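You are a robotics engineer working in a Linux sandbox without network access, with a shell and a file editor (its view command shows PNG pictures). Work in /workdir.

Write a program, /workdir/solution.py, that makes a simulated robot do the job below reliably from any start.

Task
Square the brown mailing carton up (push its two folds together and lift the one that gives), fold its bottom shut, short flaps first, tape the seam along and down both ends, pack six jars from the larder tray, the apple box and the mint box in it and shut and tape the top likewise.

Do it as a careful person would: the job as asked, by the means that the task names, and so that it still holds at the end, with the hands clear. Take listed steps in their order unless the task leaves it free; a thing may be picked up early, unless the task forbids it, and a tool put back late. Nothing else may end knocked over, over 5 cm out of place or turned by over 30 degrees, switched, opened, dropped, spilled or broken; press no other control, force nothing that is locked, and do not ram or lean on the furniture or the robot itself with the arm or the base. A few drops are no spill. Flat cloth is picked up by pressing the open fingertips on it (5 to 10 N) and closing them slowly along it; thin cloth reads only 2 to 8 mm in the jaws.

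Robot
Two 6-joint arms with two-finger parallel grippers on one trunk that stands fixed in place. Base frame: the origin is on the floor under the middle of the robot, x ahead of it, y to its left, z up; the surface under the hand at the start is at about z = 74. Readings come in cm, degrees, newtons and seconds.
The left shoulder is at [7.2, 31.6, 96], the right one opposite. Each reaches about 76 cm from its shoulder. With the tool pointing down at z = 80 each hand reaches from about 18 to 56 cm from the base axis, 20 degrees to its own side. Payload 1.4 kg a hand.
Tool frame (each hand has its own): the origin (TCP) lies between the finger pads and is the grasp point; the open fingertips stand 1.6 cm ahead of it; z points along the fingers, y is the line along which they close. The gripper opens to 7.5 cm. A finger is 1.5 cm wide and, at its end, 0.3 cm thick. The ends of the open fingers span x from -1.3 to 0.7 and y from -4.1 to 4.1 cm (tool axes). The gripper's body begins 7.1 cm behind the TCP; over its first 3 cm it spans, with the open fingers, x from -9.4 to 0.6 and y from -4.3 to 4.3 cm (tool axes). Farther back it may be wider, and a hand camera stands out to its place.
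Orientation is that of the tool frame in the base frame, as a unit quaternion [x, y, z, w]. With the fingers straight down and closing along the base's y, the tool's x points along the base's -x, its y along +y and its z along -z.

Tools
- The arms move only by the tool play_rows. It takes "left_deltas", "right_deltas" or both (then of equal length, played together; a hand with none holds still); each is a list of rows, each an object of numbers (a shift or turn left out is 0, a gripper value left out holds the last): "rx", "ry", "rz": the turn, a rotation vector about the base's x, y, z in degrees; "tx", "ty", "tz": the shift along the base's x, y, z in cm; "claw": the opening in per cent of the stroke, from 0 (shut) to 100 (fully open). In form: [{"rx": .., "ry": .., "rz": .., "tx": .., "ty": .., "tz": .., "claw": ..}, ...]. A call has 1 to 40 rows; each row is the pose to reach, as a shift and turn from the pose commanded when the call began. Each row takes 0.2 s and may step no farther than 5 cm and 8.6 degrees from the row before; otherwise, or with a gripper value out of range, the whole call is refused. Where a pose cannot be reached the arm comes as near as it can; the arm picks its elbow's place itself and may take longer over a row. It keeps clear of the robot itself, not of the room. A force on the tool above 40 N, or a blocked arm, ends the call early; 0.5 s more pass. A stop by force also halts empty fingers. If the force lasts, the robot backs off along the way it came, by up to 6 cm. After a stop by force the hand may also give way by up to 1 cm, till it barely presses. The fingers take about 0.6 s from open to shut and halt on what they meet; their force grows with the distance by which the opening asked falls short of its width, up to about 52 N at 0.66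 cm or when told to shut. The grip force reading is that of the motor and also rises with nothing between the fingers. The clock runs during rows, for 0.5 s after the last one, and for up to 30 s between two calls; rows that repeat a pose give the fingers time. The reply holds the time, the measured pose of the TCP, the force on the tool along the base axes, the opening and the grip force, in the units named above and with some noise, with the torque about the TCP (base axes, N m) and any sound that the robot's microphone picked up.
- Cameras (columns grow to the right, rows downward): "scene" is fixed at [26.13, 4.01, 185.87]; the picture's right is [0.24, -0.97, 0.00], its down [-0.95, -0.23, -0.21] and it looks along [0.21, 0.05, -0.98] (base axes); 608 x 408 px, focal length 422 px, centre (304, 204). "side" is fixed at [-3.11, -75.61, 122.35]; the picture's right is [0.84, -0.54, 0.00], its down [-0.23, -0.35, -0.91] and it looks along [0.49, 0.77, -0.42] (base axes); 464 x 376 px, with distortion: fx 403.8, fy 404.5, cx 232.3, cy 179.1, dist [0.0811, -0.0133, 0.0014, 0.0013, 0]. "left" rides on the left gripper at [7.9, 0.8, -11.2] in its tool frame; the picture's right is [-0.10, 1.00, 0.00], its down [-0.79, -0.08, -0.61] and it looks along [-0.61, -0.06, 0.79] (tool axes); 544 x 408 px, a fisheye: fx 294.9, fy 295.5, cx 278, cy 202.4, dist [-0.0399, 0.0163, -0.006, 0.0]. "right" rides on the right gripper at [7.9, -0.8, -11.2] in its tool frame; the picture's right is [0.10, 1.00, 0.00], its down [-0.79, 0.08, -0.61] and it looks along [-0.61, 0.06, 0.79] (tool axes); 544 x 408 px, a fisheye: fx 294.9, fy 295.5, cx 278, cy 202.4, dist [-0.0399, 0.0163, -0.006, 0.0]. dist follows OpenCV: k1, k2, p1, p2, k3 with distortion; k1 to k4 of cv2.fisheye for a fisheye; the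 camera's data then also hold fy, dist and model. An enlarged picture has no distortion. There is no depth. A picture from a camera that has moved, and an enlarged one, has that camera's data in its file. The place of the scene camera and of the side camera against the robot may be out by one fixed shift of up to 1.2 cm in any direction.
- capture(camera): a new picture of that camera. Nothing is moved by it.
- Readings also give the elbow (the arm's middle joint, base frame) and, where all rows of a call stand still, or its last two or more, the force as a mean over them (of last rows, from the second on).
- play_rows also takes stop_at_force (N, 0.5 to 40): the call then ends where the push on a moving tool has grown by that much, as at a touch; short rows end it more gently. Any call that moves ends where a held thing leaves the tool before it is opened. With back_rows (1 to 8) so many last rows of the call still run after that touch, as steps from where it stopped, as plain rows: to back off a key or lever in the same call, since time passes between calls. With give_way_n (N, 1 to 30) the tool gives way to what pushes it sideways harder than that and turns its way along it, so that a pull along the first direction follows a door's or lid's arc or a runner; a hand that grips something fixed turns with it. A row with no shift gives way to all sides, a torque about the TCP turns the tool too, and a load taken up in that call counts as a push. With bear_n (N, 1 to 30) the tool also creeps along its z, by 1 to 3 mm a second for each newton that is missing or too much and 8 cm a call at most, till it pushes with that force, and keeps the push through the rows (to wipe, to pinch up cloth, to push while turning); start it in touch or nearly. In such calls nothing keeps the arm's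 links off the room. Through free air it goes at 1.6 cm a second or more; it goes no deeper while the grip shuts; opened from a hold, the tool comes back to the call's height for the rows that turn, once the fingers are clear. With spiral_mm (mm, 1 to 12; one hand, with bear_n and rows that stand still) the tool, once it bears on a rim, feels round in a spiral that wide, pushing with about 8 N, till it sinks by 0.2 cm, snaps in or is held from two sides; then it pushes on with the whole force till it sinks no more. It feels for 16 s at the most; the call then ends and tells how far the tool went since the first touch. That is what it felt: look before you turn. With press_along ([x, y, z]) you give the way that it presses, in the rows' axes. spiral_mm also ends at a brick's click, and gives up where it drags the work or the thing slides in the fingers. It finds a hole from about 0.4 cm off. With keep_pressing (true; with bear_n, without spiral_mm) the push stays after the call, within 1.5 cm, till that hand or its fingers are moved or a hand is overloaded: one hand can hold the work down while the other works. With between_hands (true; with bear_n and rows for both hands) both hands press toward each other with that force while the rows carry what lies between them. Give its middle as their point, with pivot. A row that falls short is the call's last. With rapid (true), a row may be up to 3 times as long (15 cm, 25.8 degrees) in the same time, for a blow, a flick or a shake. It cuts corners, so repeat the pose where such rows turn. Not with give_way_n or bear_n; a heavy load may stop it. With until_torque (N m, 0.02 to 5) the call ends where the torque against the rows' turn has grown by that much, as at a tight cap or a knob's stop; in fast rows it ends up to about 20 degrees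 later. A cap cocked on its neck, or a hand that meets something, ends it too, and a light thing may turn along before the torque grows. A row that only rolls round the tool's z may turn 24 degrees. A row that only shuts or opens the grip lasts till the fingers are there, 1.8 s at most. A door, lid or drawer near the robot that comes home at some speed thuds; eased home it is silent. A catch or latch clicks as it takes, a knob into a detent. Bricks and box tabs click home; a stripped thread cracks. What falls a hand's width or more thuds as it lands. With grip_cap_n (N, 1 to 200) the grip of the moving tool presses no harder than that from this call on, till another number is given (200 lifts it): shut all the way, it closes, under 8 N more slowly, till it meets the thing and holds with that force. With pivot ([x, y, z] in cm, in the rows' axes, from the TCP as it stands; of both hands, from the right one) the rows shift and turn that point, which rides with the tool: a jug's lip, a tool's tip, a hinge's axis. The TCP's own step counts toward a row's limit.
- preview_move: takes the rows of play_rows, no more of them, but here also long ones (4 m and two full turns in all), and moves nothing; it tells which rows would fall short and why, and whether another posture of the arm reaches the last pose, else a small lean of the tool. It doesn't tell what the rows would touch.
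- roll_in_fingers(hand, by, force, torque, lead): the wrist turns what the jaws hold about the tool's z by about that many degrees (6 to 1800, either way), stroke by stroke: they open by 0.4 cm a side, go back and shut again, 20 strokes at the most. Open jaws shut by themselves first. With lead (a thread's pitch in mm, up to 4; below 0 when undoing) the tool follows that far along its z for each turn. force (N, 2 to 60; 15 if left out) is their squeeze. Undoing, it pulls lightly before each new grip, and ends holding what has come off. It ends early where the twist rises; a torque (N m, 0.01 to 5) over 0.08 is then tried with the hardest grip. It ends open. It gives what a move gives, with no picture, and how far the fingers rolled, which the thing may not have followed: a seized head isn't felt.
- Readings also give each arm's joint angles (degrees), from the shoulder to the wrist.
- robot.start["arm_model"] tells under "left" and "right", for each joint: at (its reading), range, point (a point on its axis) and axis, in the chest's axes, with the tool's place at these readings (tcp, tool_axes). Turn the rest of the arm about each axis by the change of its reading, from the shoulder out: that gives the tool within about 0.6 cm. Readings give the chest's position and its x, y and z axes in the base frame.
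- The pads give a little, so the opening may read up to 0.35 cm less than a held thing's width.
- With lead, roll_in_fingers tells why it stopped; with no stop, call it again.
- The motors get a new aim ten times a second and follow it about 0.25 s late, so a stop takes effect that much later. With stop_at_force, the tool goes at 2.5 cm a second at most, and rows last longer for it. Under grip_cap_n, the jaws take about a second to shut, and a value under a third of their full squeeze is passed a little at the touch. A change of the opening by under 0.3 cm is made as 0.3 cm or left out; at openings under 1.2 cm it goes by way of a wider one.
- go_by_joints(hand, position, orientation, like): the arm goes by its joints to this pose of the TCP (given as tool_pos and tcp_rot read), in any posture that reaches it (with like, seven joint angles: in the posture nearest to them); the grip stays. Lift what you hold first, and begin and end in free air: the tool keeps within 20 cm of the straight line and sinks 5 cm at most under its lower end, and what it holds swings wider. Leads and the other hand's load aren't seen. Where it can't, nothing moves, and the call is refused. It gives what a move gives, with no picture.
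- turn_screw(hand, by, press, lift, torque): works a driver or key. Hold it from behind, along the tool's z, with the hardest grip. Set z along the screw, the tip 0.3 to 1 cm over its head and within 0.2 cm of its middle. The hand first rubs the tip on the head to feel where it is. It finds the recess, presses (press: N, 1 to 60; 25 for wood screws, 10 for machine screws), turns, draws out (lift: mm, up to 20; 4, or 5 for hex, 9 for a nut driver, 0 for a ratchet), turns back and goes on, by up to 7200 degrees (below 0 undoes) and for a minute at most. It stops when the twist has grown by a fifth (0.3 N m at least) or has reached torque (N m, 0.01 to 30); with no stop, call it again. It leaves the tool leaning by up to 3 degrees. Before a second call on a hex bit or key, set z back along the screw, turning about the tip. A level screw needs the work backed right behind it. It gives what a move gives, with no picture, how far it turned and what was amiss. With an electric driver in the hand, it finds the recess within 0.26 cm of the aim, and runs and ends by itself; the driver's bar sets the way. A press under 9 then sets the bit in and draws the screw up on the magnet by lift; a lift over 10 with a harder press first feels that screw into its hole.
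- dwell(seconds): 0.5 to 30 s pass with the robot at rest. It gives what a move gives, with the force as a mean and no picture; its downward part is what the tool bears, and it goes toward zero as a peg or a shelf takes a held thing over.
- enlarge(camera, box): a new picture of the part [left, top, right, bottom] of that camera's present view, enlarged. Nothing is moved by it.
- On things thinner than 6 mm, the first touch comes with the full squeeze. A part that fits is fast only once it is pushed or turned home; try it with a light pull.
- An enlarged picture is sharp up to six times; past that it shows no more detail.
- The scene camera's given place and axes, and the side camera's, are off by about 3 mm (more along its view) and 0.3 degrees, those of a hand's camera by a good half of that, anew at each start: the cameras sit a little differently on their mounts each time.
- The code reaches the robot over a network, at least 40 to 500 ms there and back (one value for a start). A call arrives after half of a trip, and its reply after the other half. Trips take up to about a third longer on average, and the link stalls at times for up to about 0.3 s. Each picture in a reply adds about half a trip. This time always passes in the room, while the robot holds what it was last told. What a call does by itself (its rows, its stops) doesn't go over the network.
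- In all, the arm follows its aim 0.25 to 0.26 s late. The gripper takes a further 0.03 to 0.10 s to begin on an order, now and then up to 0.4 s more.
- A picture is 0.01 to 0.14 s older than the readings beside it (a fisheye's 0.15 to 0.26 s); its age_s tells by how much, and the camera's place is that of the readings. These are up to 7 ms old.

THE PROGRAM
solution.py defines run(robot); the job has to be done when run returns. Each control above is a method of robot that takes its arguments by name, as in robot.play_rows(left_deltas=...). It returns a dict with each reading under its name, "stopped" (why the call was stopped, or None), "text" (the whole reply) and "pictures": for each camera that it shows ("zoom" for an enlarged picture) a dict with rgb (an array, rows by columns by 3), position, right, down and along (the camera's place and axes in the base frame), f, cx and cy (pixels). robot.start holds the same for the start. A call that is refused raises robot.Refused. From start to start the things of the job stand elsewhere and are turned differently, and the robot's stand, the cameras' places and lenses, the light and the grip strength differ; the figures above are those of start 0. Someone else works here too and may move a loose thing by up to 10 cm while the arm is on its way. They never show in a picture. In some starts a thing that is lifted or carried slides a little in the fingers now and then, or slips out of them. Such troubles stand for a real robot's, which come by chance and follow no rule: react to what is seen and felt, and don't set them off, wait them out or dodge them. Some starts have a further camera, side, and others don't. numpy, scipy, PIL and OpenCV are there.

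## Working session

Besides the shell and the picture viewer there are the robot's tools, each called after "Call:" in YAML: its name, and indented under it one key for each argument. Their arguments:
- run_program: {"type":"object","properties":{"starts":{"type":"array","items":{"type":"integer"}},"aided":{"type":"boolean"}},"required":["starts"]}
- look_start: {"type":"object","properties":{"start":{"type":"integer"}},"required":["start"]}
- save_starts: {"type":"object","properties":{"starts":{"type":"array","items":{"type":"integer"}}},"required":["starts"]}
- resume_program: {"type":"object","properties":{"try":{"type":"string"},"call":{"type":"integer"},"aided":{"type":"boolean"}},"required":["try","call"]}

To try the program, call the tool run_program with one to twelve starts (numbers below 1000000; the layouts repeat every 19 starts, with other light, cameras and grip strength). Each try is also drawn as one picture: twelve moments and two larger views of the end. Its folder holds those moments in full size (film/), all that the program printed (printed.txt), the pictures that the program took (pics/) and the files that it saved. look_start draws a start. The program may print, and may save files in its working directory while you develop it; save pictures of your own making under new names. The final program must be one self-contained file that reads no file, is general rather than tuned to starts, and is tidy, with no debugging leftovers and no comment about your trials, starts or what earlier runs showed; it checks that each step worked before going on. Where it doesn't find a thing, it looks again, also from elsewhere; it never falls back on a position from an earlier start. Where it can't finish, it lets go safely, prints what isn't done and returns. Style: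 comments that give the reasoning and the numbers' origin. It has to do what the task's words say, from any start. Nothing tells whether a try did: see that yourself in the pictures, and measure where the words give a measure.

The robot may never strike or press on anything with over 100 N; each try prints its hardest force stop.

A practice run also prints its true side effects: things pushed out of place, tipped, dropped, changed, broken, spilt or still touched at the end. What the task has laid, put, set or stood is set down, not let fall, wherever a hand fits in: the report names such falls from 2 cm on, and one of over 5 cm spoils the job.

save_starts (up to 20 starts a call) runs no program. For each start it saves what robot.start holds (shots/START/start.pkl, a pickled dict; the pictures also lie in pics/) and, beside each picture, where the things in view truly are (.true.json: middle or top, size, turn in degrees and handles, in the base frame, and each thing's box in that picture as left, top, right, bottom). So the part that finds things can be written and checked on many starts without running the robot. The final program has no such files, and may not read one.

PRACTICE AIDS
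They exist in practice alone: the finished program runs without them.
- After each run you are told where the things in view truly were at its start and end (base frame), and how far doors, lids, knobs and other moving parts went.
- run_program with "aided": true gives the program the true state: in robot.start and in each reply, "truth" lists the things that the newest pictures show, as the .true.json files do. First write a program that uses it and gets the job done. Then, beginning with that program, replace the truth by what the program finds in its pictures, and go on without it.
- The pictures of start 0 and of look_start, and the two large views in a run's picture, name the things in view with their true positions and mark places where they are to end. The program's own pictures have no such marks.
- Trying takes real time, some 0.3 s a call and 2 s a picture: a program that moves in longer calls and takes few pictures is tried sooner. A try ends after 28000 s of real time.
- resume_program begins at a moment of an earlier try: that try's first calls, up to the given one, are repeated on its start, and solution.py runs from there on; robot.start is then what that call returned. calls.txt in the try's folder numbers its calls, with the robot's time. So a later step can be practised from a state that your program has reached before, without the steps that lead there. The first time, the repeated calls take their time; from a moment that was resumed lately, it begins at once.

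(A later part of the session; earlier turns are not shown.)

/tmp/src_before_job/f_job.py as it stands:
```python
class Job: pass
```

```bash
cd /workdir && cat src/e_world.py src/dev.py
```

```text
# ------------------------------------------------------- things and their holds

BOXES = {"apple box": "red", "mint box": "green"}
HOVER = 7.0       # the height over a grip from which a thing is looked at, and to which it is lifted


def tip_at(point, R, tip=TIP):
    """The tool pose with these axes that puts a point of the fingers at a place."""
    return Pose(point - R @ tip, R)


def claw_for(gap):
    return 100 * min(gap, STROKE) / STROKE


class Thing:
    """A loose thing: where it is, its shape as balls, its weight (N) and where that acts, and its width in the jaws."""

    def __init__(self, name, pose, balls, weight, middle, width):
        self.name, self.pose, self.balls, self.weight, self.middle, self.width = name, pose, balls, weight, middle, width
        self.squeeze = 12 if name in BOXES else 200      # light card is spoilt by a hard grip

    def jaws(self, grip):
        """Its width between the fingers in this grip."""
        return BOX[0] if self.name in BOXES and abs(grip.R[0, 1]) > 0.7 else self.width

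    def distance(self, balls):
        return Balls(placed(self.pose, self.balls)).distance(balls)


def ring(middle, radius, n, size):
    return np.array([[*(middle + radius * level(360 * k / n)), size] for k in range(n)])


JAR_BALLS = np.vstack([ring(vec(0, 0, z), JAR_RADIUS - 0.8, 8, 0.8) for z in (-0.8, -5.8)] + [chain((0, 0, -2.5), (0, 0, -4.1), JAR_RADIUS)])
BOX_BALLS = np.column_stack([brick(BOX * (-0.5, -0.5, -1) + 0.7, BOX * (0.5, 0.5, 0) - 0.7), np.full(27, 0.85)])
GUN_BALLS = np.vstack([ring(HUB + z * EZ, 4.0, 14, 1.35) for z in (-1.5, 1.3)] + [
    chain((-12, 0, 0), (0, 0, 0), 1.3), chain(ROLLER - 1.7 * EZ, ROLLER + 1.7 * EZ, ROLLER_RADIUS),
    chain((15.5, 0, -2), (15.5, 0, 2), 0.9), chain((16, -3, -2.2), (1, -2, -2.2), 0.7),
    chain((15.5, 0, -2.2), (9, 2, -2.2), 0.7), chain((-0.6, 0, -2.2), (-0.6, 3.4, -2.2), 0.7)])

# The carton's frame lies under its middle, z toward the flaps that are worked on, x toward the left arm.
# The flaps are named by the way they face; FIRST and SECOND are the long ones in the order of folding.
NEAR, FAR, FIRST, SECOND = range(4)
FACING = (EX, -EX, -EY, EY)
HALF_LONG, HALF_WIDE, HINGE_TO_EDGE = (LONG + CARD) / 2, (WIDE + CARD) / 2, 7.6
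# Height of the long flaps' hinges with the carton on its open flaps, and on its shut bottom; the short ones' lie 0.4 lower.
ON_FLAPS, ON_BOTTOM, FLOOR = 17.2, 9.8, 0.75


def flap_frame(flap, height, angle):
    """At the middle of a flap's hinge: x out of its outer face, z toward its free edge. Upright is 0 degrees, shut 90."""
    out, short = FACING[flap], flap in (NEAR, FAR)
    along = np.cross(EZ, out)
    hinge = out * (HALF_LONG if short else HALF_WIDE) + (height - 0.4 * short) * EZ
    return Pose(hinge, np.column_stack([out, along, EZ])).turned(along, -angle)


def on_flap(flap, height, angle, radius, shift=0.0):
    return flap_frame(flap, height, angle)(CARD / 2, 0, radius) + shift


class Carton:
    """The squared carton."""

    def __init__(self, pose, height, angles=(0, 0, 0, 0)):
        self.pose, self.height, self.angles = pose, height, list(angles)

    def panels(self):
        """The four walls and the four flaps, each as its frame (see flap_frame), half width and length."""
        halves = (HALF_WIDE, HALF_WIDE, HALF_LONG, HALF_LONG)
        walls = [(flap_frame(k, self.height, 180), halves[k], self.height - 0.4) for k in range(4)]
        flaps = [(flap_frame(k, self.height, a), (7.2, LONG / 2)[k >= FIRST], HINGE_TO_EDGE) for k, a in enumerate(self.angles)]
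        return [(self.pose @ frame, half, length) for frame, half, length in walls + flaps]

    def distance(self, balls):
        return min(Block(frame @ Pose((0, 0, length / 2)), (CARD, 2 * half, length)).distance(balls) for frame, half, length in self.panels())


def flat_block(flat):
    return Block(flat @ Pose((0, 0, 0.55)), (FLAT_WIDE, FLAT_LONG, 1.1))


# Squaring, in the flat carton's frame. The lower long wall stays on the bench; the short wall to its right swings up.
LEFT_STOP, RIGHT_LIFT = vec(-0.3, -0.3, 1.6), vec(-0.3, -STROKE / 2, 1.6)
SWING_Y = FLAT_LONG / 2 - LONG


def drag(side, rise=0.0):
    """Shut fingertips on top of the flat carton; leaning, they reach further."""
    return tip_at(vec(-2, 11 * hand_sign(side), 1.0 + rise), down(0, 20, -30 * hand_sign(side)))


def left_stop(apart=0.0, rise=0.0):
    """The shut left fingers stand on the bench at the left fold, leaning out so that the wall can rise past them."""
    return tip_at(vec(-2, FLAT_LONG / 2 + apart, 0.33 + rise), rot(EX, -30) @ down(), LEFT_STOP)


def right_lift(angle, apart=0.0, rise=0.0):
    """The outer right finger's inner face on the right fold, with the short wall raised to this angle."""
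    fold = vec(-2, SWING_Y, 0.23 + rise) + rot(EX, -angle) @ vec(0, -WIDE, 0) - apart * EY
    return tip_at(fold, rot(EX, 14 + angle / 6) @ down(), RIGHT_LIFT)


def right_straddle(angle, lean=12, drop=1.45):
    """The right hand astride the upper right corner: one finger beside the short wall, the other on top of the carton."""
    a = math.radians(angle)
    corner = vec(-2, SWING_Y - WIDE * math.cos(a), 0.7 + WIDE * math.sin(a))
    point = corner + vec(0, drop / math.tan(a) - CARD / math.sin(a), -drop)
    return tip_at(point, rot(EY, -22) @ rot(EX, lean) @ down(), RIGHT_LIFT)


def lying_pose(flat):
    """The squared carton as it lies where the flat one was, its bottom flaps toward the robot."""
    return flat @ Pose((FLAT_WIDE / 2, SWING_Y + LONG / 2, WIDE / 2 + CARD), np.column_stack([EY, -EZ, -EX]))


SLANTS = (42, 36, 48, 30, 54)


def flap_hold(height, slant, bend):
    """The left hand on the upper long flap. It comes in at a slant and bends the flap out, as a level wrist is out of reach."""
    hold = Pose((0.5, -HALF_WIDE, height + 5.9), tool_axes(rot(EY, slant) @ -EZ, EX))
    return hold.turned(EX, bend, vec(0, -HALF_WIDE, height))


def raising(lying, standing, height, slant):
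    """The left hand's way from the lying carton to the standing one, which keeps 2 cm above the bench."""
    tall = height + HINGE_TO_EDGE
    middle, hull = vec(0, 0, tall / 2), brick((-11, -7.85, 0), (11, 7.85, tall))
    turn, path = heading(standing.R[:, 0]) - heading(lying.R[:, 0]), []
    for t in np.linspace(0, 1, 13):
        R = rot(EZ, t * turn) @ lying.R @ rot(EX, 90 * t)
        pose = tip_at((1 - t) * lying(middle) + t * standing(middle), R, middle)
        path.append(pose.shifted((TABLE + 2 * min(1, 8 * t) - pose(hull)[:, 2].min()) * EZ) @ flap_hold(height, slant, 18 - 8 * t))
    return path


# Folding, in the carton's frame. The empty carton weighs 1 N and a flap resists with 3 to 4 N, so every
# push on a flap has to point mostly downward, or the carton slides or tips.
TIP_EDGE = vec(0.3, 0, 1.6)
FORK_X = {FIRST: 8.2, SECOND: 6.5}


def short_fold(flap, height, angle):
    """The nearly level backs of the shut right fingers on a short flap's edge; late in the fold, their tips on its face."""
    R = rot(EX, -14 if flap == FAR else -8) @ down(heading(-FACING[flap]), -30)
    up_the_back = np.interp(angle, [0, 45, 65, 75], [3, 2.4, 2, 0])
    point = on_flap(flap, height, angle, np.interp(angle, [65, 75], [HINGE_TO_EDGE, 5.6]), -0.5 * EY)
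    return tip_at(point, R, vec(-0.5, 0, 1.6) + up_the_back * vec(-0.69, 0, -0.72))


def bar(height, rise):
    """The right hand laid on its back: fingertips and heel, 11 cm apart, hold both short flaps down."""
    return tip_at(vec(5.8, 2.8, height - 0.22 + rise), rot(EX, -2 * max(rise - 2, 0)) @ down(180, -35), vec(-0.5, 0, 1.6))


def fork(flap, height, angle, wider=0.0):
    """The left hand astride a long flap, and its opening. The outer pad bears on the edge, where it does not slip,
    and the inner fingertip keeps it there; then the hand stands up and opens, so that both tips end on the lid."""
    out = FACING[flap]
    axis = np.cross(out, EZ)
    if flap == FIRST:
        gap = np.interp(angle, [0, 10, 20, 30, 40, 52, 62, 72, 82, 90], [3.1, 2.25, 1.65, 1.2, 0.8, 0.8, 1.7, 2.6, 3.1, 3.3])
    else:
        gap = np.interp(angle, [0, 20, 40, 52, 62, 72, 90], [3.6, 2.6, 2.0, 2.0, 3.4, 4.8, 4.8])
    roll = np.interp(angle, [0, 52, 62, 72, 82, 90], [50, 50, 44, 22, 8, 0])
    R = rot(axis, roll) @ down(180, 58)
    depth = np.interp(angle, [0, 40, 60, 80], [1.8, 1.6, 1.6, 1.9])
    point = on_flap(flap, height, angle, HINGE_TO_EDGE, FORK_X[flap] * EX) - depth * rot(axis, max(angle, roll)) @ EZ
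    return tip_at(point, R, vec(0.5, np.sign(out @ R[:, 1]) * (gap + wider) / 2, 1.6)), gap + wider


def pin(height):
    """The shut right fingers on the first long flap."""
    return tip_at(on_flap(FIRST, height, 90, 5.8, -2 * EX), down(-90, 18), TIP_EDGE)


def corner_holds(height):
    """The left fingers on the lid's near corner. The hand leans far out, so that the forearm passes beside the gun's handle."""
    return [tip_at(vec(9, -6, height + 0.25), rot(level(230), -lean) @ down(yaw), TIP_EDGE)
            for lean, yaw in ((50, 185), (60, 150), (65, 240))]


# The gun can be reached where it lies only with the camera toward the handle's end, and can tape only with it over the roll.
CARRY_GRIPS = [Pose((-3.4, 0, z), down(0, lean)) for z in (-0.7, 0.2) for lean in (25, 12, 38, 50)]
TAPE_GRIP = Pose((-1.6, 0, -0.7), down(180))


def gun_at(height, x, z, pitch, y=0.0):
    """The gun in the carton's frame, by its roller's place over the lid; at no pitch it hangs straight down."""
    R = rot(EY, pitch) @ np.column_stack([-EZ, -EX, EY])
    return tip_at(vec(x, y, height + 0.25 + z), R, ROLLER)


# Where the standing carton's end walls are pinched to lay it down: level with its weight, and 4 cm beside it.
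PINCH = vec(0, 4, 10.8)
PINCH_TIPS = dict(left=vec(-0.5, 0, 1.6), right=vec(0.6, 0, 1.6))
PINCH_LYING = PINCH[1] + HALF_WIDE + CARD / 2       # its height when the carton lies
PINCH_CLEAR = 17.5                                  # and when the carton's farthest corner swings 1.5 cm over the bench


def pinch(side, axis, apart=0.0):
    """One corner of a shut hand's tips on an end wall, so that the carton can swing round the axis frame's x."""
    R = down(160, 60) @ rot(EZ, -90) if side == "left" else down(-40, 55) @ rot(EZ, 65)
    return axis @ tip_at((HALF_LONG + CARD / 2 + apart) * hand_sign(side) * EX, R, PINCH_TIPS[side])


def beside_pinch(side, axis):
    pose = pinch(side, axis, 2)
    return pose.shifted(3 * EZ - 5 * pose.R[:, 2])


def laid_down(spot):
    """The taped carton as it lies with its pinched places over this spot, its open flaps toward the robot."""
    return spot @ Pose((0, PINCH[2] - ON_BOTTOM - HINGE_TO_EDGE, HALF_WIDE + CARD / 2), np.column_stack([EX, -EZ, EY]))


# Places in the carton for six jars and then the boxes: x, y, the hand's heading, its lean toward the camera, and the offset
# at which it comes down. They are the outcome of a numerical search for the widest gap, 0.9 cm, that hand and load keep
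# on their way down from the flaps and from what is packed before.
Slot = collections.namedtuple("Slot", "x y yaw lean dx dy")
SLOTS = [Slot(*s) for s in (
    (4.3, 4.7, 279, 2, -0.8, -1.2), (7.9, 0.3, 169, 3, -0.6, -0.7), (4.3, -4.4, 133, 10, -1.5, 0.7), (0.9, -0.1, 186, 0, -1.5, 0),
    (-2.0, -4.7, 90, 3, -2.9, 0.9), (-1.5, 4.7, 274, 3, -2.9, -0.9), (-7.7, -2.6, 363, 23, 0.5, 2.0), (-7.2, 4.0, 309, 5, 0.2, -0.6))]


def top_grip(yaw, lean):
    """The pads on the upper 1.8 cm of a jar or box."""
    return tip_at(vec(0, 0, -0.7), down(yaw, -lean), vec(-0.3, 0, 0.5))


def slot_pose(slot, tall):
    return Pose((slot.x, slot.y, FLOOR + tall), rot(EZ, slot.yaw))


# ---- dev helpers
FLUSH=1
import pickle, os, time, sys, io
np.set_printoptions(precision=2, suppress=True, linewidth=200)
NCALL = [0]; LAST = {}
import builtins
def print(*a, **k):
    if os.environ.get('DRY') or os.path.exists('/workdir/off.py') and os.getcwd()=='/workdir' and 'OFFLINE' in globals(): return builtins.print(*a, **k)
    with open('log.txt','a') as f: builtins.print(*a, file=f)
    if str(a[0]).startswith(('FAILED','DONE','Not done')): builtins.print(*a)
_call = Rig.call
def _counted(self, name, **a):
    r = _call(self, name, **a)
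    NCALL[0] += 1
    if r.get('stopped'): print('  [%d] %s STOPPED: %s' % (NCALL[0], name, r['stopped'][:90]))
    if name == 'play_rows':
        for l in r['text'].split('\n'):
            if l.split(':')[0].split('_')[0] not in ('left','right','time','chest position','chest axes') and l.strip() and 'joints allow' not in l and not l.startswith('stop'): print('  [%d] |' % NCALL[0], l[:300])
    if 'truth' in r:
        Rig.truth = r['truth']
        for x in Rig.truth: LAST[x['name']] = x
    if 'time' in r: Rig.time = r['time']
    with open('states.pkl', 'ab') as f: pickle.dump((NCALL[0], _plain(self.arms), Rig.truth), f)
    return r
Rig.call = _counted
Rig.truth = []; Rig.time = 0
_play = Rig.play
def _checked(self, tracks, **o):
    for s, tr in tracks.items():
        rooms = [self.arms[s].room(p, f) for p, c, f in tr]
        if min(rooms) < 0.5:
            k = int(np.argmin(rooms)); print('  [%d] LIMIT %s room %.1f at row %d/%d' % (NCALL[0] + 1, s, rooms[k], k, len(tr)), tr[k][0].p, self.arms[s].joints_for(tr[k][0], tr[k][2]).round(0))
    return _play(self, tracks, **o)
Rig.play = _checked
def show(rig, tag, sides=SIDES):
    for s in sides:
        a = rig.arms[s]
        print('[%d] %s %s aim' % (NCALL[0], tag, s[0]), a.aim.p.round(1), 'err', a.at.p - a.aim.p, rotvec(a.at.R @ a.aim.R.T).round(1), 'F', a.force.round(0), 'gap', a.gap, 'q', a.q.round(0).astype(int))
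def truth(name, t=None):
    return [x for x in (t or Rig.truth) if x['name'] == name]
def tshow(tag=''):
    o = []
    for x in Rig.truth:
        n = x['name'].replace('brown mailing carton', 'C')
        if 'now' in x: o.append('%s=%.0f' % (n[2:].replace(' flap','').replace(' bottom','B').replace(' top','T').replace(' wall','W'), x['now']))
        elif n in ('C', 'red tape gun'): o.append('%s %s yaw %.0f tilt %s' % (n, x['centre'], x['yaw'], x.get('tilt')))
    print('[%d] T %s:' % (NCALL[0], tag), '; '.join(sorted(o)))
def save(name, v):
    cv2.imwrite(name + '.png', cv2.cvtColor(v.rgb if isinstance(v, View) else v, cv2.COLOR_RGB2BGR))
NSNAP = [0]
def snap(rig, p, half=22, cams=('scene', 'side'), tag=''):
    for cam in cams:
        if cam in SIDES: z = rig.look(cam)
        elif cam == 'scene': z = rig.close_up(np.array(p, float), half)
        else:
            v = getattr(rig, 'sideview', None)
            if v is None: continue
            c = v.pixel(p); h = half * v.f[0] / np.linalg.norm(v.pose.p - p)
            H, W = v.rgb.shape[:2]
            hw, hh = min(h * W / H, W / 2), min(h, H / 2)
            c = np.clip(c, [hw, hh], [W - hw, H - hh])
            z = rig.zoom(cam, [c[0] - hw, c[1] - hh, c[0] + hw, c[1] + hh])
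        save('s%02d_%s_%s' % (NSNAP[0], tag, cam), z); NSNAP[0] += 1
    tshow(tag)
def _plain(o):
    if isinstance(o, (Pose, View, Arm, ArmModel, Rig, Job)) or type(o).__module__ == Pose.__module__ and hasattr(o, '__dict__') and not isinstance(o, type):
        return ('__obj__', type(o).__name__, {k: _plain(v) for k, v in o.__dict__.items() if k not in ('robot', 'left', 'right') or not isinstance(o, Rig)})
    if isinstance(o, dict): return {k: _plain(v) for k, v in o.items()}
    if isinstance(o, list): return [_plain(v) for v in o]
    if isinstance(o, tuple): return tuple(_plain(v) for v in o)
    return o
def _live(o):
    if isinstance(o, tuple) and len(o) == 3 and isinstance(o[0], str) and o[0] == '__obj__':
        c = globals()[o[1]]; x = c.__new__(c); x.__dict__.update({k: _live(v) for k, v in o[2].items()}); return x
    if isinstance(o, dict): return {k: _live(v) for k, v in o.items()}
    if isinstance(o, list): return [_live(v) for v in o]
    if isinstance(o, tuple): return tuple(_live(v) for v in o)
    return o
def checkpoint(job, name):
    job.rig.call('dwell', seconds=0.5)
    job.truth_ = Rig.truth
    pickle.dump((NCALL[0], _plain(job)), open('ck_%s.pkl' % name, 'wb'))
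    print('CHECKPOINT', name, 'call', NCALL[0], 'time', Rig.time)
def begin(robot, run=None, name=None, at=None):
    if run is None:
        job = Job(robot)
        if 'side' in robot.start['pictures']: job.rig.sideview = View(robot.start['pictures']['side'])
        return job
    NCALL[0], o = pickle.load(open('/workdir/runs/%s/ck_%s.pkl' % (run, name), 'rb'))
    job = _live(o); rig = job.rig
    rig.robot = robot; rig.left, rig.right = rig.arms['left'], rig.arms['right']
    for a in rig.arms.values():
        a.__dict__.setdefault('adrift',True); a.__dict__.setdefault('held',np.zeros((0,4)))
        if not hasattr(a,'push'): a.load, a.contact, a.push, a.lag = (np.zeros(3), 0.0), TIP, np.zeros(3), np.zeros(6)
    if not hasattr(rig,'obstacles'): rig.obstacles={"bench": Block(Pose((50, 0, TABLE - 20)), (200, 300, 40)),"stand": Block(Pose((0, 0, 80)), (32, 86, 8))}
    Rig.truth = getattr(job, 'truth_', None) or robot.start.get('truth', [])
    if at:
        with open('/workdir/runs/%s/states.pkl' % at[0], 'rb') as f:
            while NCALL[0] != at[1] or f.tell() == 0: NCALL[0], arms, Rig.truth = pickle.load(f)
        rig.arms = _live(arms); rig.left, rig.right = rig.arms['left'], rig.arms['right']
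    for x in Rig.truth: LAST[x['name']] = x
    return job
def jacobian(side, q):
    T0 = arm_frames(side, q)[-1]; J = np.zeros((6, 6))
    for k in range(6):
        d = np.zeros(6); d[k] = 0.01; T = arm_frames(side, q + d)[-1]
        J[:, k] = np.r_[(T.p - T0.p) / 100, np.radians(rotvec(T.R @ T0.R.T))] / math.radians(0.01)
    return J

def tframe():
    t = truth('brown mailing carton inside')[0]
    return place(t['top'][0], t['top'][1], t['yaw'] + 90) @ Pose((4.2, -7.5, 0))
def theta():
    w = [x['now'] if 'back' not in x['name'] else 180 - x['now'] for x in Rig.truth if 'wall' in x['name']]
    return round(w[0], 1) if w else None
def tbox(T=None):
    """true frame of the carton: origin at the middle of the front wall's inner face; x to the top flaps, y to the left fold"""
    P = tparts(T)
    if '' not in P:
        for n, s in (('front bottom flap', 1), ('front top flap', -1)):
            if n in P: return place(*P[n]['pivot'][:2], wrap(heading(P[n]['axis']) + 90, 180)) @ Pose((4.8 * s, 0, 0))
        for n, s in (('back bottom flap', 1), ('back top flap', -1)):
            if n in P and P[n]['pivot'][2] < 76: return place(*P[n]['pivot'][:2], wrap(heading(P[n]['axis']) + 90, 180)) @ Pose((4.8 * s, 15.1, 0))
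    t = P.get('') or LAST['brown mailing carton']
    return place(t['centre'][0], t['centre'][1], t['yaw'] + 90)
def tgun():
    t = LAST.get('red tape gun') or dict(centre=[53.1,-31.4,76.9], yaw=15.0)
    return place(t['centre'][0], t['centre'][1], t['yaw'], t['centre'][2]) @ Pose((-2.33, -1.62, 0))
def wrench(arm):
    """outside force and torque (about TCP, base axes) from the motors' lag"""
    return np.linalg.solve(jacobian(arm.side, arm.q).T, -arm.lag / ArmModel.SOFT)
def tall(*words):
    for x in Rig.truth:
        if any(w in x['name'] for w in words): print('   ', {k: v for k, v in x.items() if k != 'box'})
def tstand():
    """true frame of the standing carton: on the table, x = long axis toward near-left"""
    t = truth('brown mailing carton')[0]; h = 135 + wrap(t['yaw'] - 135, 180)
    return place(*t['centre'][:2], h) @ Pose((0, -7.68 if t['centre'][2] > 83 else 7.68, 0))
def flaps(which='bottom'):
    return ' '.join('%s=%.0f' % (x['name'].split()[3][0].upper(), x['now']) for x in sorted(Rig.truth, key=lambda x: x['name']) if which + ' flap' in x['name'])
def arm_balls(side, pose, gap):
    sh, el, pi, ce, _ = arm_frames(side, solve_arm(side, pose)[0])
    return np.vstack([placed(pose, hand_shape(gap)), chain(sh, el, 3.6), chain(el, pi, 3.4), chain(pi, ce, 3.6)])
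def apart(a, b):
    return np.min(np.linalg.norm(a[:, None, :3] - b[None, :, :3], axis=-1) - a[:, None, 3] - b[None, :, 3])
def flap_block(S, out, half, z, a):
    side = np.cross(EZ, out); F = Pose(half * out + z * EZ, np.column_stack([out, side, EZ])).turned(side, -a)
    return Block(S @ F @ Pose((0.17, 0, 3.75)), (0.35, 14.4 if half > 10 else 22, 7.5))
_play2 = Rig.play
def _apart(self, tracks, **o):
    n = len(next(iter(tracks.values()))); worst = (99, 0)
    for k in range(n):
        e = {s: tracks[s][k][:2] if s in tracks else (a.aim, a.claw) for s, a in self.arms.items()}
        worst = min(worst, (apart(*[arm_balls(s, p, c * .075) for s, (p, c) in e.items()]), k))
    if worst[0] < 0.3: print('  [%d] LIMIT arms apart %.1f at row %d/%d' % (NCALL[0] + 1, *worst, n))
    return _play2(self, tracks, **o)
if os.environ.get('DRY'): Rig.play = _apart

# ---- whole-job helpers
DRY=bool(os.environ.get('DRY')); AIDED=[True]; NSEE=[0]
def _note(self,*w): print('[%d] %.0fs'%(NCALL[0],Rig.time),*[x.round(2) if isinstance(x,np.ndarray) else round(x,2) if isinstance(x,float) else x for x in w])
Bench.note=_note
C_='brown mailing carton'
def tparts(T=None): return {x['name'][len(C_)+1:]:x for x in (Rig.truth if T is None else T) if x['name'].startswith(C_)}
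def tcarton(c,T=None,off=np.zeros(3)):
    """true pose (fitted to the truth's centres and hinges), flap angles (None where unknown) and misfit of a carton"""
    T=tparts(T); up=c.height==ON_BOTTOM; which,other=('top','bottom') if up else ('bottom','top')
    names=['left','right']+(['front','back'] if up else ['back','front'])
    ang=[T[n+' '+which+' flap']['now'] if n+' '+which+' flap' in T else None for n in names]
    th=[x['now'] if 'back' not in k else 180-x['now'] for k,x in T.items() if 'wall' in k]; th=[x['now'] if 'left' not in k else 180-x['now'] for k,x in T.items() if 'wall' in k]
    skew=(90-th[0]) if th else 0.0; pts=[]; dirs=[]
    for k,n in enumerate(names):
        b=FACING[k]*(HALF_LONG if k<2 else HALF_WIDE)+(k>=2)*HALF_WIDE*math.sin(math.radians(skew))*(-EX if n=='back' else EX)*1.0
        for key,f,z in ((n+' '+which+' flap','pivot',c.height-.4*(k<2)),(n+' '+other+' flap','pivot',c.height-DEEP+.4*(k<2)),(n+' wall' if n!='front' else '','centre',c.height-DEEP/2)):
            if key in T:
                pts.append((b+z*EZ,np.array(T[key][f])+off))
                if k>=2 and f=='pivot': dirs.append(heading(T[key]['axis']))
    if '' in T: dirs.append(T['']['yaw'] if abs(c.pose.R[2,2])>.5 else T['']['yaw'])
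    if not pts: return None,ang,skew,0
    A,B=map(np.array,zip(*pts)); h0=heading(c.pose.R[:,0])
    def res(v):
        P=c.pose.shifted(vec(v[0],v[1],0)).turned(EZ,v[2]); return np.r_[(P(A)-B).ravel(),[wrap(h0+v[2]-d,180)/5 for d in dirs[:1] if abs(wrap(h0-d,180))<40],v[2]*.001]
    r=optimize.least_squares(res,np.zeros(3)); v=r.x
    return c.pose.shifted(vec(v[0],v[1],0)).turned(EZ,v[2]),ang,skew,float(np.abs(r.fun).max())
def logsee(job,kind,middle,guess):
    rig=job.rig; v=rig.close_up(middle,24); NSEE[0]+=1
    cv2.imwrite('see%03d_%s.png'%(NCALL[0],kind),v.rgb[...,::-1])
    pickle.dump(dict(view=_plain({k:x for k,x in v.__dict__.items() if k!='rgb'}),kind=kind,guess=_plain(guess),truth=Rig.truth,off=job.off,arms=_plain(rig.arms),things=_plain(job.things)),open('see%03d_%s.pkl'%(NCALL[0],kind),'wb'))
def _see_flat(self):
    if not DRY:
        logsee(self,'flat',self.flat.p,self.flat); g=self.flat; self.flat=(tbox()@Pose((0,-7.55,0))).shifted(self.off); d=g.inv()@self.flat
        self.note('flat moved',d.p[:2],heading(d.R[:,0]),'at',self.flat.p[:2],heading(self.flat.R[:,0]))
    self.things['carton']=flat_block(self.flat)
def _see_tube(self,angle):
    if not DRY:
        logsee(self,'tube',self.flat(0,7,7),(self.flat,angle)); g=self.flat; self.flat=(tbox()@Pose((0,-7.55,0))).shifted(self.off); d=g.inv()@self.flat; angle=theta() or angle
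        self.note('tube moved',d.p[:2],heading(d.R[:,0]),'theta',angle)
    self.things['carton']=Carton(lying_pose(self.flat).shifted(-WIDE*math.cos(math.radians(angle))*self.flat.R[:,1]),ON_FLAPS); return angle
def _see_carton(self):
    c=self.carton
    if DRY: return
    logsee(self,'carton',c.pose(0,0,c.height),c); P,ang,skew,bad=tcarton(c,None,self.off)
    if P is not None: d=c.pose.R.T@(P.p-c.pose.p); dh=heading(P.R[:,0])-heading(c.pose.R[:,0]); c.pose=P
    c.angles=[a if b is None else b for a,b in zip(c.angles,ang)]
    self.note('carton moved',*((d.round(1),round(dh,1)) if P is not None else ('?',)),'at',c.pose.p[:2].round(1),round(heading(c.pose.R[:,0])),'flaps',[None if a is None else round(a) for a in ang],'skew %.0f fit %.1f'%(skew,bad),'F',self.rig.left.force.round(0),self.rig.right.force.round(0))
if not hasattr(Job,'see_flat'): Job.see_flat,Job.see_tube,Job.see_carton=_see_flat,_see_tube,_see_carton
_refind=Bench.refind; _search=Bench.search
def tthing(job,thing):
    n={'gun':'red tape gun'}.get(thing.name,'jar' if thing.name.startswith('jar') else thing.name); o=[]
    for t in truth(n):
        P=place(*t['centre'][:2],t['yaw'],t['centre'][2]).shifted(job.off)
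        o.append(P@Pose((-2.33,-1.62,0)) if thing.name=='gun' else P.shifted(t['size'][2]/2*EZ))
    return min(o,key=lambda P:P.gap(thing.pose)[0],default=None)
def _search2(self,thing,view,half):
    r=_search(self,thing,view,half); P=tthing(self,thing) if AIDED[0] else None
    cv2.imwrite('find%03d.png'%NCALL[0],view.rgb[...,::-1])
    pickle.dump(dict(view=_plain({k:x for k,x in view.__dict__.items() if k!='rgb'}),thing=_plain(thing),true=_plain(P),things=_plain(self.things)),open('find%03d.pkl'%NCALL[0],'wb'))
    self.note('search',thing.name,view.model or 'scene','NONE' if r is None else ('moved',(r.p-thing.pose.p)[:2].round(2)),'' if r is None or P is None else ('err',(r.p-P.p).round(2),round(wrap(heading(r.R[:,0])-heading(P.R[:,0]),180),1)))
    return r
Bench.search=_search2
Job.stand1=lambda s:s.stand(s.standing)
Job.turn_over=lambda s:(s.lay_down(),s.stand(s.upright))
STAGES=['survey','plan','clear_gun','square','stand1','fold','tape','turn_over','pack','fold','tape','return_gun']
def stages(robot,first=0,last=99,run=None,fix=lambda job:0):
    AIDED[0]='truth' in robot.start
    job=begin(robot,run,str(first-1)) if run else begin(robot)
    fix(job)
    for k in range(first,min(last+1,len(STAGES))):
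        print('=====',k,STAGES[k],'call',NCALL[0],'t %.0f'%Rig.time); t0=time.process_time()
        try: getattr(job,STAGES[k])()
        except Failed as e:
            print('FAILED',STAGES[k],e)
            if not DRY: snap(job.rig,vec(42,-4,82),half=30)
            return job
        if k==0 and not DRY:
            job.off=np.zeros(3)
            if AIDED[0]: job.off=job.flat.p-(tbox(robot.start['truth']+list(LAST.values()))@Pose((0,-7.55,0))).p
            print('corner',job.corner,'off',job.off,{n:(t.pose.p[:2].round(1).tolist(),round(heading(t.pose.R[:,0]))) for n,t in job.things.items() if isinstance(t,Thing)})
        if k in (1,2): print(*['%s (%.1f %.1f %.0f)'%(n,*p.p[:2],heading(p.R[:,0])) for n in ('flat','lane','standing','spot','upright','parking') for p in [getattr(job,n,None)] if p],'cpu %.0f'%(time.process_time()-t0))
        if not DRY: checkpoint(job,str(k))
    print('DONE up to',STAGES[k]); return job
def find_ck(robot):
    """the newest checkpoint that this resumed start comes from"""
    import glob, re
    t=robot.start['time']; out=[]
    for f in glob.glob('/workdir/runs/*/printed.txt')+glob.glob('/workdir/runs/*/log.txt'):
        for m in re.finditer(r'CHECKPOINT (\d+) call (\d+) time ([\d.]+)',open(f).read()):
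            run=f.split('/')[-2]
            if abs(float(m[3])-t)<3:
                A=pickle.load(open('/workdir/runs/%s/ck_%s.pkl'%(run,m[1]),'rb'))[1][2]['rig'][2]['arms']
                out.append((round(abs(float(m[3])-t)+sum(np.linalg.norm(A[s][2]['read'][2]['p']-robot.start[s+'_tool_pos']) for s in SIDES),2),-int(run[:3]),run,int(m[1])))
    print('RESUME',min(out)); return min(out)[2:]
def resume(robot,last=99,fix=lambda job:0):
    if robot.start['time']<1: return stages(robot,0,last)
    run,k=find_ck(robot); return stages(robot,k+1,last,run,fix)

_pack_one=Job.pack_one
def _pack2(self,side,choice,slot):
    _pack_one(self,side,choice,slot)
    if DRY or not AIDED[0]: return
    self.rig.close_up(self.carton.pose(0,0,8),16); P=tcarton(self.carton,None,self.off)[0] or self.carton.pose
    o=[(np.linalg.norm(P.inv()(t['centre']+self.off)[:2]-slot[:2]),P.inv()(t['centre']+self.off),t) for t in Rig.truth if t['name'] in ('jar',*BOXES)]
    if o: d,p,t=min(o,key=lambda e:e[0]); self.note('   true place off',p[:2]-slot[:2],'z',p[2],'tilt',t.get('tilt'),'yaw',round(wrap(t['yaw']-heading(P.R[:,0])-slot[2],180)) if t['name']!='jar' else '')
Job.pack_one=_pack2
```

```bash
cd /workdir && sed -n 1,380p src/f_job.py
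```

```text
# ------------------------------------------------------------------ planning

def best(candidates, margins, enough=2.0):
    """The first candidate with enough margin everywhere, or else the one whose least margin is greatest; and that margin."""
    found, most = None, -np.inf
    for candidate in candidates:
        least = np.inf
        for margin in margins(candidate):
            least = min(least, margin)
            if least <= most:
                break
        else:
            found, most = candidate, least
            if most >= enough:
                break
    return found, most


def places(xs, ys, yaws, near):
    """Poses on a grid at the height of a given one, the nearest to it first."""
    poses = [(x, y, yaw) for x in xs for y in ys for yaw in yaws]
    poses.sort(key=lambda p: math.hypot(p[0] - near.p[0], p[1] - near.p[1], wrap(p[2] - heading(near.R[:, 0])) / 4))
    return (place(*p, near.p[2]) for p in poses)


class Work:
    """The room that a stage of the job takes, in the carton's frame: holds (side, pose, claw), loose shapes, and the
    points that need the bench under them."""

    def __init__(self, holds, shapes, feet):
        self.holds, self.shapes, self.feet = holds, shapes, feet

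    def at(self, frame):
        return Work([(s, frame @ p, c) for s, p, c in self.holds], [placed(frame, b) for b in self.shapes], frame(self.feet))


def squaring_work():
    holds = [("left", left_stop(1.2), 0), ("right", right_lift(2, 1.2), 100), ("right", right_lift(50), 100)]
    holds += [("right", right_straddle(a), 100) for a in (92, 132)] + [(s, drag(s), 0) for s in SIDES]
    wall = lattice((-FLAT_WIDE / 2, -WIDE, 0), (FLAT_WIDE / 2, 0, 0))
    shapes = [lattice((-FLAT_WIDE / 2, -FLAT_LONG / 2, 0.5), (FLAT_WIDE / 2, FLAT_LONG / 2, 0.5)),
              placed(Pose((0, FLAT_LONG / 2, 0), rot(EX, -135)), wall)]
    return Work(holds, shapes, brick((-6, -FLAT_LONG / 2, 0), (6, FLAT_LONG / 2, 0)))


def raising_work(lying, standing, height, slant):
    path = raising(lying, standing, height, slant)
    poses = [path[0].shifted(-5 * path[0].R[:, 2]), *path[::2], standing @ flap_hold(height, slant, 0)]
    return Work([("left", p, 60) for p in poses], [], [])


def sealing_work(height):
    guns = [gun_at(height, *p) for p in ((-16, -5, -10), (-10, 1.7, 0), (8, 1.2, 25), (12.55, -5, 50), (12.55, -5, 26))]
    holds = [("right", short_fold(f, height, a), 0) for f in (NEAR, FAR) for a in (0, 45, 105)]
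    holds += [("left", fork(f, height, a)[0], 60) for f in (FIRST, SECOND) for a in (0, 52, 90)]
    holds += [("right", bar(height, 0), 0), ("right", bar(height, 6), 0), ("right", pin(height), 0)]
    holds += [("right", g @ TAPE_GRIP, 30) for g in guns]
    if height == ON_FLAPS:
        holds += pinch_holds(Pose(PINCH))
    else:
        for k, slot in enumerate(SLOTS):
            hold = slot_pose(slot, JAR_HEIGHT if k < 6 else BOX[2]) @ top_grip(0, slot.lean)
            holds += [("left" if k < 6 else "right", hold.shifted(rise * EZ), 75) for rise in (0, 6)]
    body = lattice((-11.4, -7.9, 0), (11.4, 7.9, height + FLAP), 2.5)
    return Work(holds, [body] + [placed(g, GUN_BALLS) for g in guns], brick((-7, -3.5, 0), (7, 3.5, 0)) * (1.25 if height == ON_FLAPS else 1))


def pinch_holds(axis):
    raised = Pose((*axis.p[:2], PINCH_CLEAR))
    return [(s, p, 0) for s in SIDES for p in (pinch(s, axis), pinch(s, raised), beside_pinch(s, axis))]


def laying_work():
    """In the frame of the spot over which the carton is laid down."""
    return Work(pinch_holds(Pose((0, 0, PINCH_LYING))), [lattice((-11.4, -9, 0), (11.4, 15, 18), 2.5)], brick((-8, -6, 0), (8, 3, 0)))


# ------------------------------------------------------------------- the job

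PARK = {s: Pose((14, 56 * hand_sign(s), 98), down(60 * hand_sign(s))) for s in SIDES}
READY = {s: Pose((27, 42 * hand_sign(s), 100), down(20 * hand_sign(s), 15)) for s in SIDES}


class Bench:
    """What stands on the bench, and the handling of single things."""

    def __init__(self, robot):
        self.rig = Rig(robot)
        self.things = self.rig.obstacles
        self.in_hand = {}

    def map(self):
        bench = map_bench(self.rig)
        middle = bench.seen & (np.abs(bench.points[..., 1]) < 45) & (np.abs(bench.points[..., 0] - 55) < 20)
        bench.wood = self.rig.wood["scene"] = wood_tint(bench.rgb[middle])
        return bench

    def survey(self):
        rig = self.rig
        rig.move(**PARK, step=4.5, turn=8.2)
        bench = self.map()
        inside = np.abs(find_flat_carton(bench)[0].inv()(bench.points))
        calibrate(rig, bench, bench.seen & ((inside[..., 0] > FLAT_WIDE / 2 + 3) | (inside[..., 1] > FLAT_LONG / 2 + 3)))
        self.corner = vec(*find_bench_edges(bench))
        # The instruction card stands at the back of the bench, 52 cm or more behind its edge.
        self.things["card"] = Block(Pose((self.corner[0] + 57, 0, TABLE)), (10, 200, 70))
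        for _ in range(3):
            rig.move(**PARK, step=4.5, turn=8.2)
            missing = self.take_stock(self.map())
            if not missing:
                return
        raise Failed("cannot find " + ", ".join(missing))

    def support(self, points):
        """How far these points are inside the bench's front edge and right end."""
        return np.min(np.atleast_2d(points)[:, :2] - self.corner)

    def take_stock(self, bench):
        """Finds the things of the job on a map of the bench; tells which are missing."""
        def on_bench(poses):
            return [p for p in poses if self.support(p.p) > 0 and p.p[0] < self.corner[0] + 50 and p.p[1] < self.corner[1] + 112]

        middle = self.corner + (25, 56)
        self.flat, _ = find_flat_carton(bench)
        self.things["carton"] = flat_block(self.flat)
        gun, jars = find_gun(bench, middle, 56), on_bench(find_jars(bench, middle, 56))[:6]
        if gun is None or len(jars) < 6:
            return ["the tape gun"] * (gun is None) + ["six jars"] * (len(jars) < 6)
        self.things["gun"] = Thing("gun", gun, GUN_BALLS, 3.7, vec(4, 1.5, 0), 2.2)
        for k, pose in enumerate(jars):
            self.things["jar %d" % k] = Thing("jar %d" % k, pose, JAR_BALLS, 1.5, vec(0, 0, -3.3), 2 * JAR_RADIUS)
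        low, high = (f([p.p for p in jars], axis=0) for f in (np.min, np.max))
        self.things["tray"] = Block(Pose((*(low + high)[:2] / 2, TABLE + 0.7)), (*(high - low)[:2] + 10, 1.4))
        for name, colour in BOXES.items():
            found = on_bench(find_boxes(bench, colour, middle, 56, gun=gun))
            if not found:
                return ["the " + name]
            self.things[name] = Thing(name, found[0], BOX_BALLS, 0.5, vec(0, 0, -3.6), BOX[1])
        return []

    def margins(self, work, ignore=()):
        """One by one: the support, the room to the joint limits (4 degrees count as 1 cm), and the distance to other things."""
        arms = self.rig.arms
        if len(work.feet):
            yield self.support(work.feet)
        for side, pose, _ in work.holds:
            yield arms[side].room(pose) / 4
        others = [thing for name, thing in self.things.items() if name not in ignore]
        for balls in itertools.chain(work.shapes, (arms[s].shape(p, c) for s, p, c in work.holds)):
            yield min(thing.distance(balls) for thing in others)

    def search(self, thing, view, half):
        """Where a view shows a thing of this kind within half cm of its last place, not counting its known fellows."""
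        middle = thing.pose.p
        if thing.name == "gun":
            found = [p for p in [find_gun(view, thing.pose(HUB), half)] if p]
        elif thing.name in BOXES:
            gun = self.things.get("gun")
            found = find_boxes(view, BOXES[thing.name], middle, half, gun=gun and gun.pose)
            found = [p.turned(EZ, 180) if p.gap(thing.pose)[1] > 90 else p for p in found]
        else:
            fellows = [t.pose for name, t in self.things.items() if name.startswith("jar") and t is not thing]
            found = find_jars(view, middle, half, middle[2] - JAR_HEIGHT - TABLE)
            found = [Pose(p.p, thing.pose.R) for p in found if all(p.gap(f)[0] > 3 for f in fellows)]
        return min(found, key=lambda p: p.gap(thing.pose)[0], default=None)

    def refind(self, thing, side=None):
        """Looks where a thing is now: from the hand over it, else from above with the hands out of the way."""
        rig = self.rig
        found = self.search(thing, rig.look(side), 6) if side else None
        for attempt in range(3):
            if found is None:
                if side or attempt:
                    for s in SIDES:
                        if not rig.arms[s].push.any():
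                            rig.travel(s, (PARK if attempt else READY)[s])
                found = self.search(thing, rig.close_up(thing.pose.p, 22 + 8 * attempt), 16 + 8 * attempt)
        if found is None:
            raise Failed("cannot find the " + thing.name)
        moved, thing.pose = thing.pose.gap(found), found
        return moved[0] + moved[1] / 8

    def reach(self, side, thing, grip, pose=None, ignore=()):
        """The margins for taking a thing by a grip, or for setting it down so at another place."""
        hold = (pose or thing.pose) @ grip
        holds = [(side, hold.shifted(rise * EZ), claw_for(thing.jaws(grip) + 2.5)) for rise in (0, HOVER)]
        return self.margins(Work(holds, [], []), (thing.name, "tray", "bench", *ignore))

    def take(self, side, thing, grips):
        """Lifts a thing by the first grip that is handy, and tells which that was; None if there is none."""
        rig, arm, misses = self.rig, self.rig.arms[side], 0
        for _ in range(8):
            grip, margin = best(grips, lambda g: self.reach(side, thing, g), 1.0)
            if margin < 0.4:
                return None
            width = thing.jaws(grip)
            claw = claw_for(width + 3)
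            rig.travel(side, (thing.pose @ grip).shifted(HOVER * EZ), claw)
            if self.refind(thing, side) > 1.2:
                continue
            hold = thing.pose @ grip
            rig.move(**{side: [hold.shifted(3.5 * EZ)]}, step=2)
            if not rig.move(**{side: hold}, step=1, hold=1, stop_at_force=18):
                rig.move(**{side: hold}, claw=0, hold=2, grip_cap_n=thing.squeeze)
                if abs(arm.gap - width) < 0.6:
                    arm.carry(placed(grip.inv(), thing.balls), grip.inv()(thing.middle), thing.weight)
                    rig.move(**{side: hold.shifted(HOVER * EZ)}, step=2)
                    if abs(arm.gap - width) < 0.6:
                        self.in_hand[side] = self.things.pop(thing.name), grip
                        return grip
                    arm.carry()
            rig.move(**{side: arm.aim}, claw=claw, hold=1, grip_cap_n=200)
            rig.move(**{side: hold.shifted(HOVER * EZ)}, step=2)
            misses += 1
            if misses == 3:
                break
        raise Failed("cannot get hold of the " + thing.name)

    def lower(self, side, hold):
        """Sinks a held thing to just over its place; tells whether it got there, or nearly so if it hangs lower than it did."""
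        stopped = self.rig.move(**{side: hold.shifted(0.8 * EZ)}, step=1.5, stop_at_force=14)
        return not stopped or self.rig.arms[side].at.p[2] - hold.p[2] < 2

    def let_go(self, side, pose, opening=2.0):
        """Stands the held thing down from just over its place, opens the fingers and lifts them off it."""
        rig, arm = self.rig, self.rig.arms[side]
        thing, grip = self.in_hand[side]
        hold = pose @ grip
        arm.carry()
        # Heights are known to 0.35 cm; the arm yields by that much at about 6 N.
        hold = Pose((*hold.p[:2], max(hold.p[2] - 0.3, arm.aim.p[2] - (0.2 if arm.adrift else 1.1))), hold.R)
        rig.move(**{side: hold}, step=0.5, hold=1)
        rig.move(**{side: arm.aim}, claw=claw_for(thing.jaws(grip) + opening), hold=2, grip_cap_n=200)
        thing.pose = pose
        self.things[thing.name] = self.in_hand.pop(side)[0]
        rig.move(**{side: hold.shifted(3 * EZ)}, step=2)

    def put(self, side, pose):
        hold = pose @ self.in_hand[side][1]
        self.rig.travel(side, hold.shifted(HOVER * EZ))
        if not self.lower(side, hold):
            raise Failed("something is in the way of the " + self.in_hand[side][0].name)
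        self.let_go(side, pose)
        self.rig.move(**{side: hold.shifted(HOVER * EZ)})


class Job(Bench):
    def plan(self):
        """Chooses where the carton is squared, taped and packed, and where the gun waits meanwhile."""
        gun, carton = self.things["gun"], ("carton", "bench")
        squaring, bottom, laying, top = squaring_work(), sealing_work(ON_FLAPS), laying_work(), sealing_work(ON_BOTTOM)

        def sealing_place(work, height, near):
            def margins(frame):
                if height == ON_BOTTOM:     # the packed carton has to leave the gun's own place free
                    yield gun.distance(placed(frame, work.shapes[0]))
                yield from self.margins(work.at(frame), carton + ("gun",))
                yield self.corner_hold(frame, height, ("gun",))[1]
            return best(places(np.arange(34, 49), np.arange(-14, 9), range(110, 139, 4), near), margins)

        self.standing, a = sealing_place(bottom, ON_FLAPS, place(42, -7, 126))
        self.upright, b = sealing_place(top, ON_BOTTOM, place(40, -2, 122))

        def lane_margins(flat):
            yield from self.margins(squaring.at(flat), carton + ("gun",))
            yield self.slant_for(lying_pose(flat), self.standing, ON_FLAPS, ("gun",))[1]

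        def spot_margins(spot):
            yield from self.margins(laying.at(spot), carton + ("gun",))
            yield self.slant_for(laid_down(spot), self.upright, ON_BOTTOM, ("gun",))[1]

        self.lane, c = best(places(np.arange(40, 53, 1.5), np.arange(-24, 9, 1.5), range(-15, 16, 5), self.flat), lane_margins)
        self.spot, d = best(places(np.arange(38, 53, 2), np.arange(-14, 5, 2), range(100, 126, 5), place(42, -6, 115)), spot_margins)
        taken = [squaring.at(self.lane), bottom.at(self.standing), laying.at(self.spot), top.at(self.upright),
                 Work([], [placed(self.flat, squaring.shapes[0])], [])]
        balls = np.vstack([b for w in taken for b in w.shapes[:2] + [self.rig.arms[s].shape(p, k) for s, p, k in w.holds]])
        self.taken = Balls(balls[balls[:, 2] - balls[:, 3] < TABLE + 9])
        self.note("margins", a, b, c, d)
        if min(a, b, c, d) < 0:
            raise Failed("there is no room on the bench to work in")

    def slant_for(self, lying, standing, height, ignore=()):
        """The slant at which the left hand can best raise the carton, and its margin."""
        return best(SLANTS, lambda s: self.margins(raising_work(lying, standing, height, s), ("carton", "bench", *ignore)))

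    def corner_hold(self, frame, height, ignore=()):
        """The left hand's hold that keeps farthest from the gun on its way round the near end, and its margin."""
        guns = [frame @ gun_at(height, *s) for s in ((8, 1.2, 25), (10, 1.2, 36), (12.5, 1.2, 46), (12.55, -5, 50), (12.55, -5, 36))]
        swept = Balls(np.vstack([b for g in guns for b in (placed(g, GUN_BALLS), self.rig.right.shape(g @ TAPE_GRIP, 30))]))

        def margins(hold):
            yield swept.distance(self.rig.left.shape(hold, 0)) - 0.6
            yield from self.margins(Work([("left", hold, 0)], [], []), ("carton", *ignore))

        return best([frame @ hold for hold in corner_holds(height)], margins)

    def gun_park(self, grip):
        """A place where the gun is out of the way and can be taken both by this grip and by the one for taping."""
        gun = self.in_hand["right"][0]

        def margins(pose):
            yield self.support(pose(np.array([HUB, ROLLER, (-1, 0, 0)]))) - 1
            for g in (TAPE_GRIP, grip):
                yield from self.reach("right", gun, g, pose)
            yield from self.margins(Work([], [placed(pose, GUN_BALLS)], []), ("bench",))
            yield self.taken.distance(placed(pose, GUN_BALLS))

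        return best(places(np.arange(16, 55, 2), np.arange(-66, -10, 2), range(-180, 180, 10), place(35, -46, 60, TABLE + GUN_Z)), margins)

    def clear_gun(self):
        gun = self.things["gun"]
        grip = self.take("right", gun, CARRY_GRIPS)
        if grip is None:
            raise Failed("the tape gun is out of reach")
        self.gun_home, self.carry_grip = gun.pose, grip
        self.parking, margin = self.gun_park(grip)
        self.note("gun park", margin)
        self.put("right", self.parking)

    def return_gun(self):
        gun = self.things["gun"]
        if self.take("right", gun, [self.carry_grip]) is None:
            raise Failed("the tape gun is out of reach")
        self.put("right", self.gun_home)
        self.rig.travel("right", READY["right"])
        if self.refind(gun) > 3:
            raise Failed("the tape gun is not back in its place")

    # ---- squaring

    def hover_flat(self, poses, claws):
        """Brings the hands to poses in the flat carton's frame, following it if it is moved meanwhile."""
        for _ in range(4):
            for side in SIDES:
                self.rig.travel(side, self.flat @ poses[side], claws[side])
            before = self.flat
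            self.see_flat()
            if before.gap(self.flat)[0] < 1.5 and before.gap(self.flat)[1] < 5:
                return
        raise Failed("the flat carton does not lie still")

    def slide(self):
        """Drags the flat carton under the fingertips to where there is room at both folds."""
        rig = self.rig
        for arm in rig.arms.values():
            arm.contact = TIP
        for _ in range(4):
            distance, angle = self.flat.gap(self.lane)
            if distance < 1.3 and angle < 3.5:
                return
            self.hover_flat({s: drag(s, 3) for s in SIDES}, dict(left=0, right=0))
            rig.move(**{s: self.flat @ drag(s, 0.8) for s in SIDES}, step=1)
            rise = rig.feel({s: self.flat @ drag(s) for s in SIDES})
            start, goal = ({s: frame @ drag(s, rise.get(s, -0.5)) for s in SIDES} for frame in (self.flat, self.lane))
            # Pressed with 3 N, the carton and the joints' friction take some 4 N a hand to move.
            pull = {s: 4 * unit(goal[s].p - start[s].p) * min(1, start[s].gap(goal[s])[0] / 2) - 3 * EZ for s in SIDES}
            rig.move(**start, push=-3 * EZ, rows=2)
            rig.move(**goal, push=pull, step=1.2, turn=3)
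            rig.move(**goal, push=-3 * EZ)
            rig.move(**{s: p.shifted(4 * EZ) for s, p in goal.items()}, push=0)
            self.flat = self.lane
            self.see_flat()
        if self.flat.gap(self.lane)[0] > 3:
            raise Failed("the flat carton cannot be slid clear")

    def square(self):
        """Pushes the folds together and lifts the right one, whose short wall lies underneath and so can swing up."""
        rig, left, right = self.rig, self.rig.left, self.rig.right
        left.contact, right.contact = LEFT_STOP, RIGHT_LIFT
        rise = dict(left=0, right=0)

        def hands(angle, apart=0.0, up=0.0):
            return dict(left=self.flat @ left_stop(apart, rise["left"] + up), right=self.flat @ right_lift(angle, apart, rise["right"] + up))

        def press(angle, force, **how):
            poses = hands(angle)
            way = unit(poses["left"](LEFT_STOP) - poses["right"](RIGHT_LIFT))
            rig.move(**poses, push=dict(left=-force * way, right=force * way), rows=3, **how)
```

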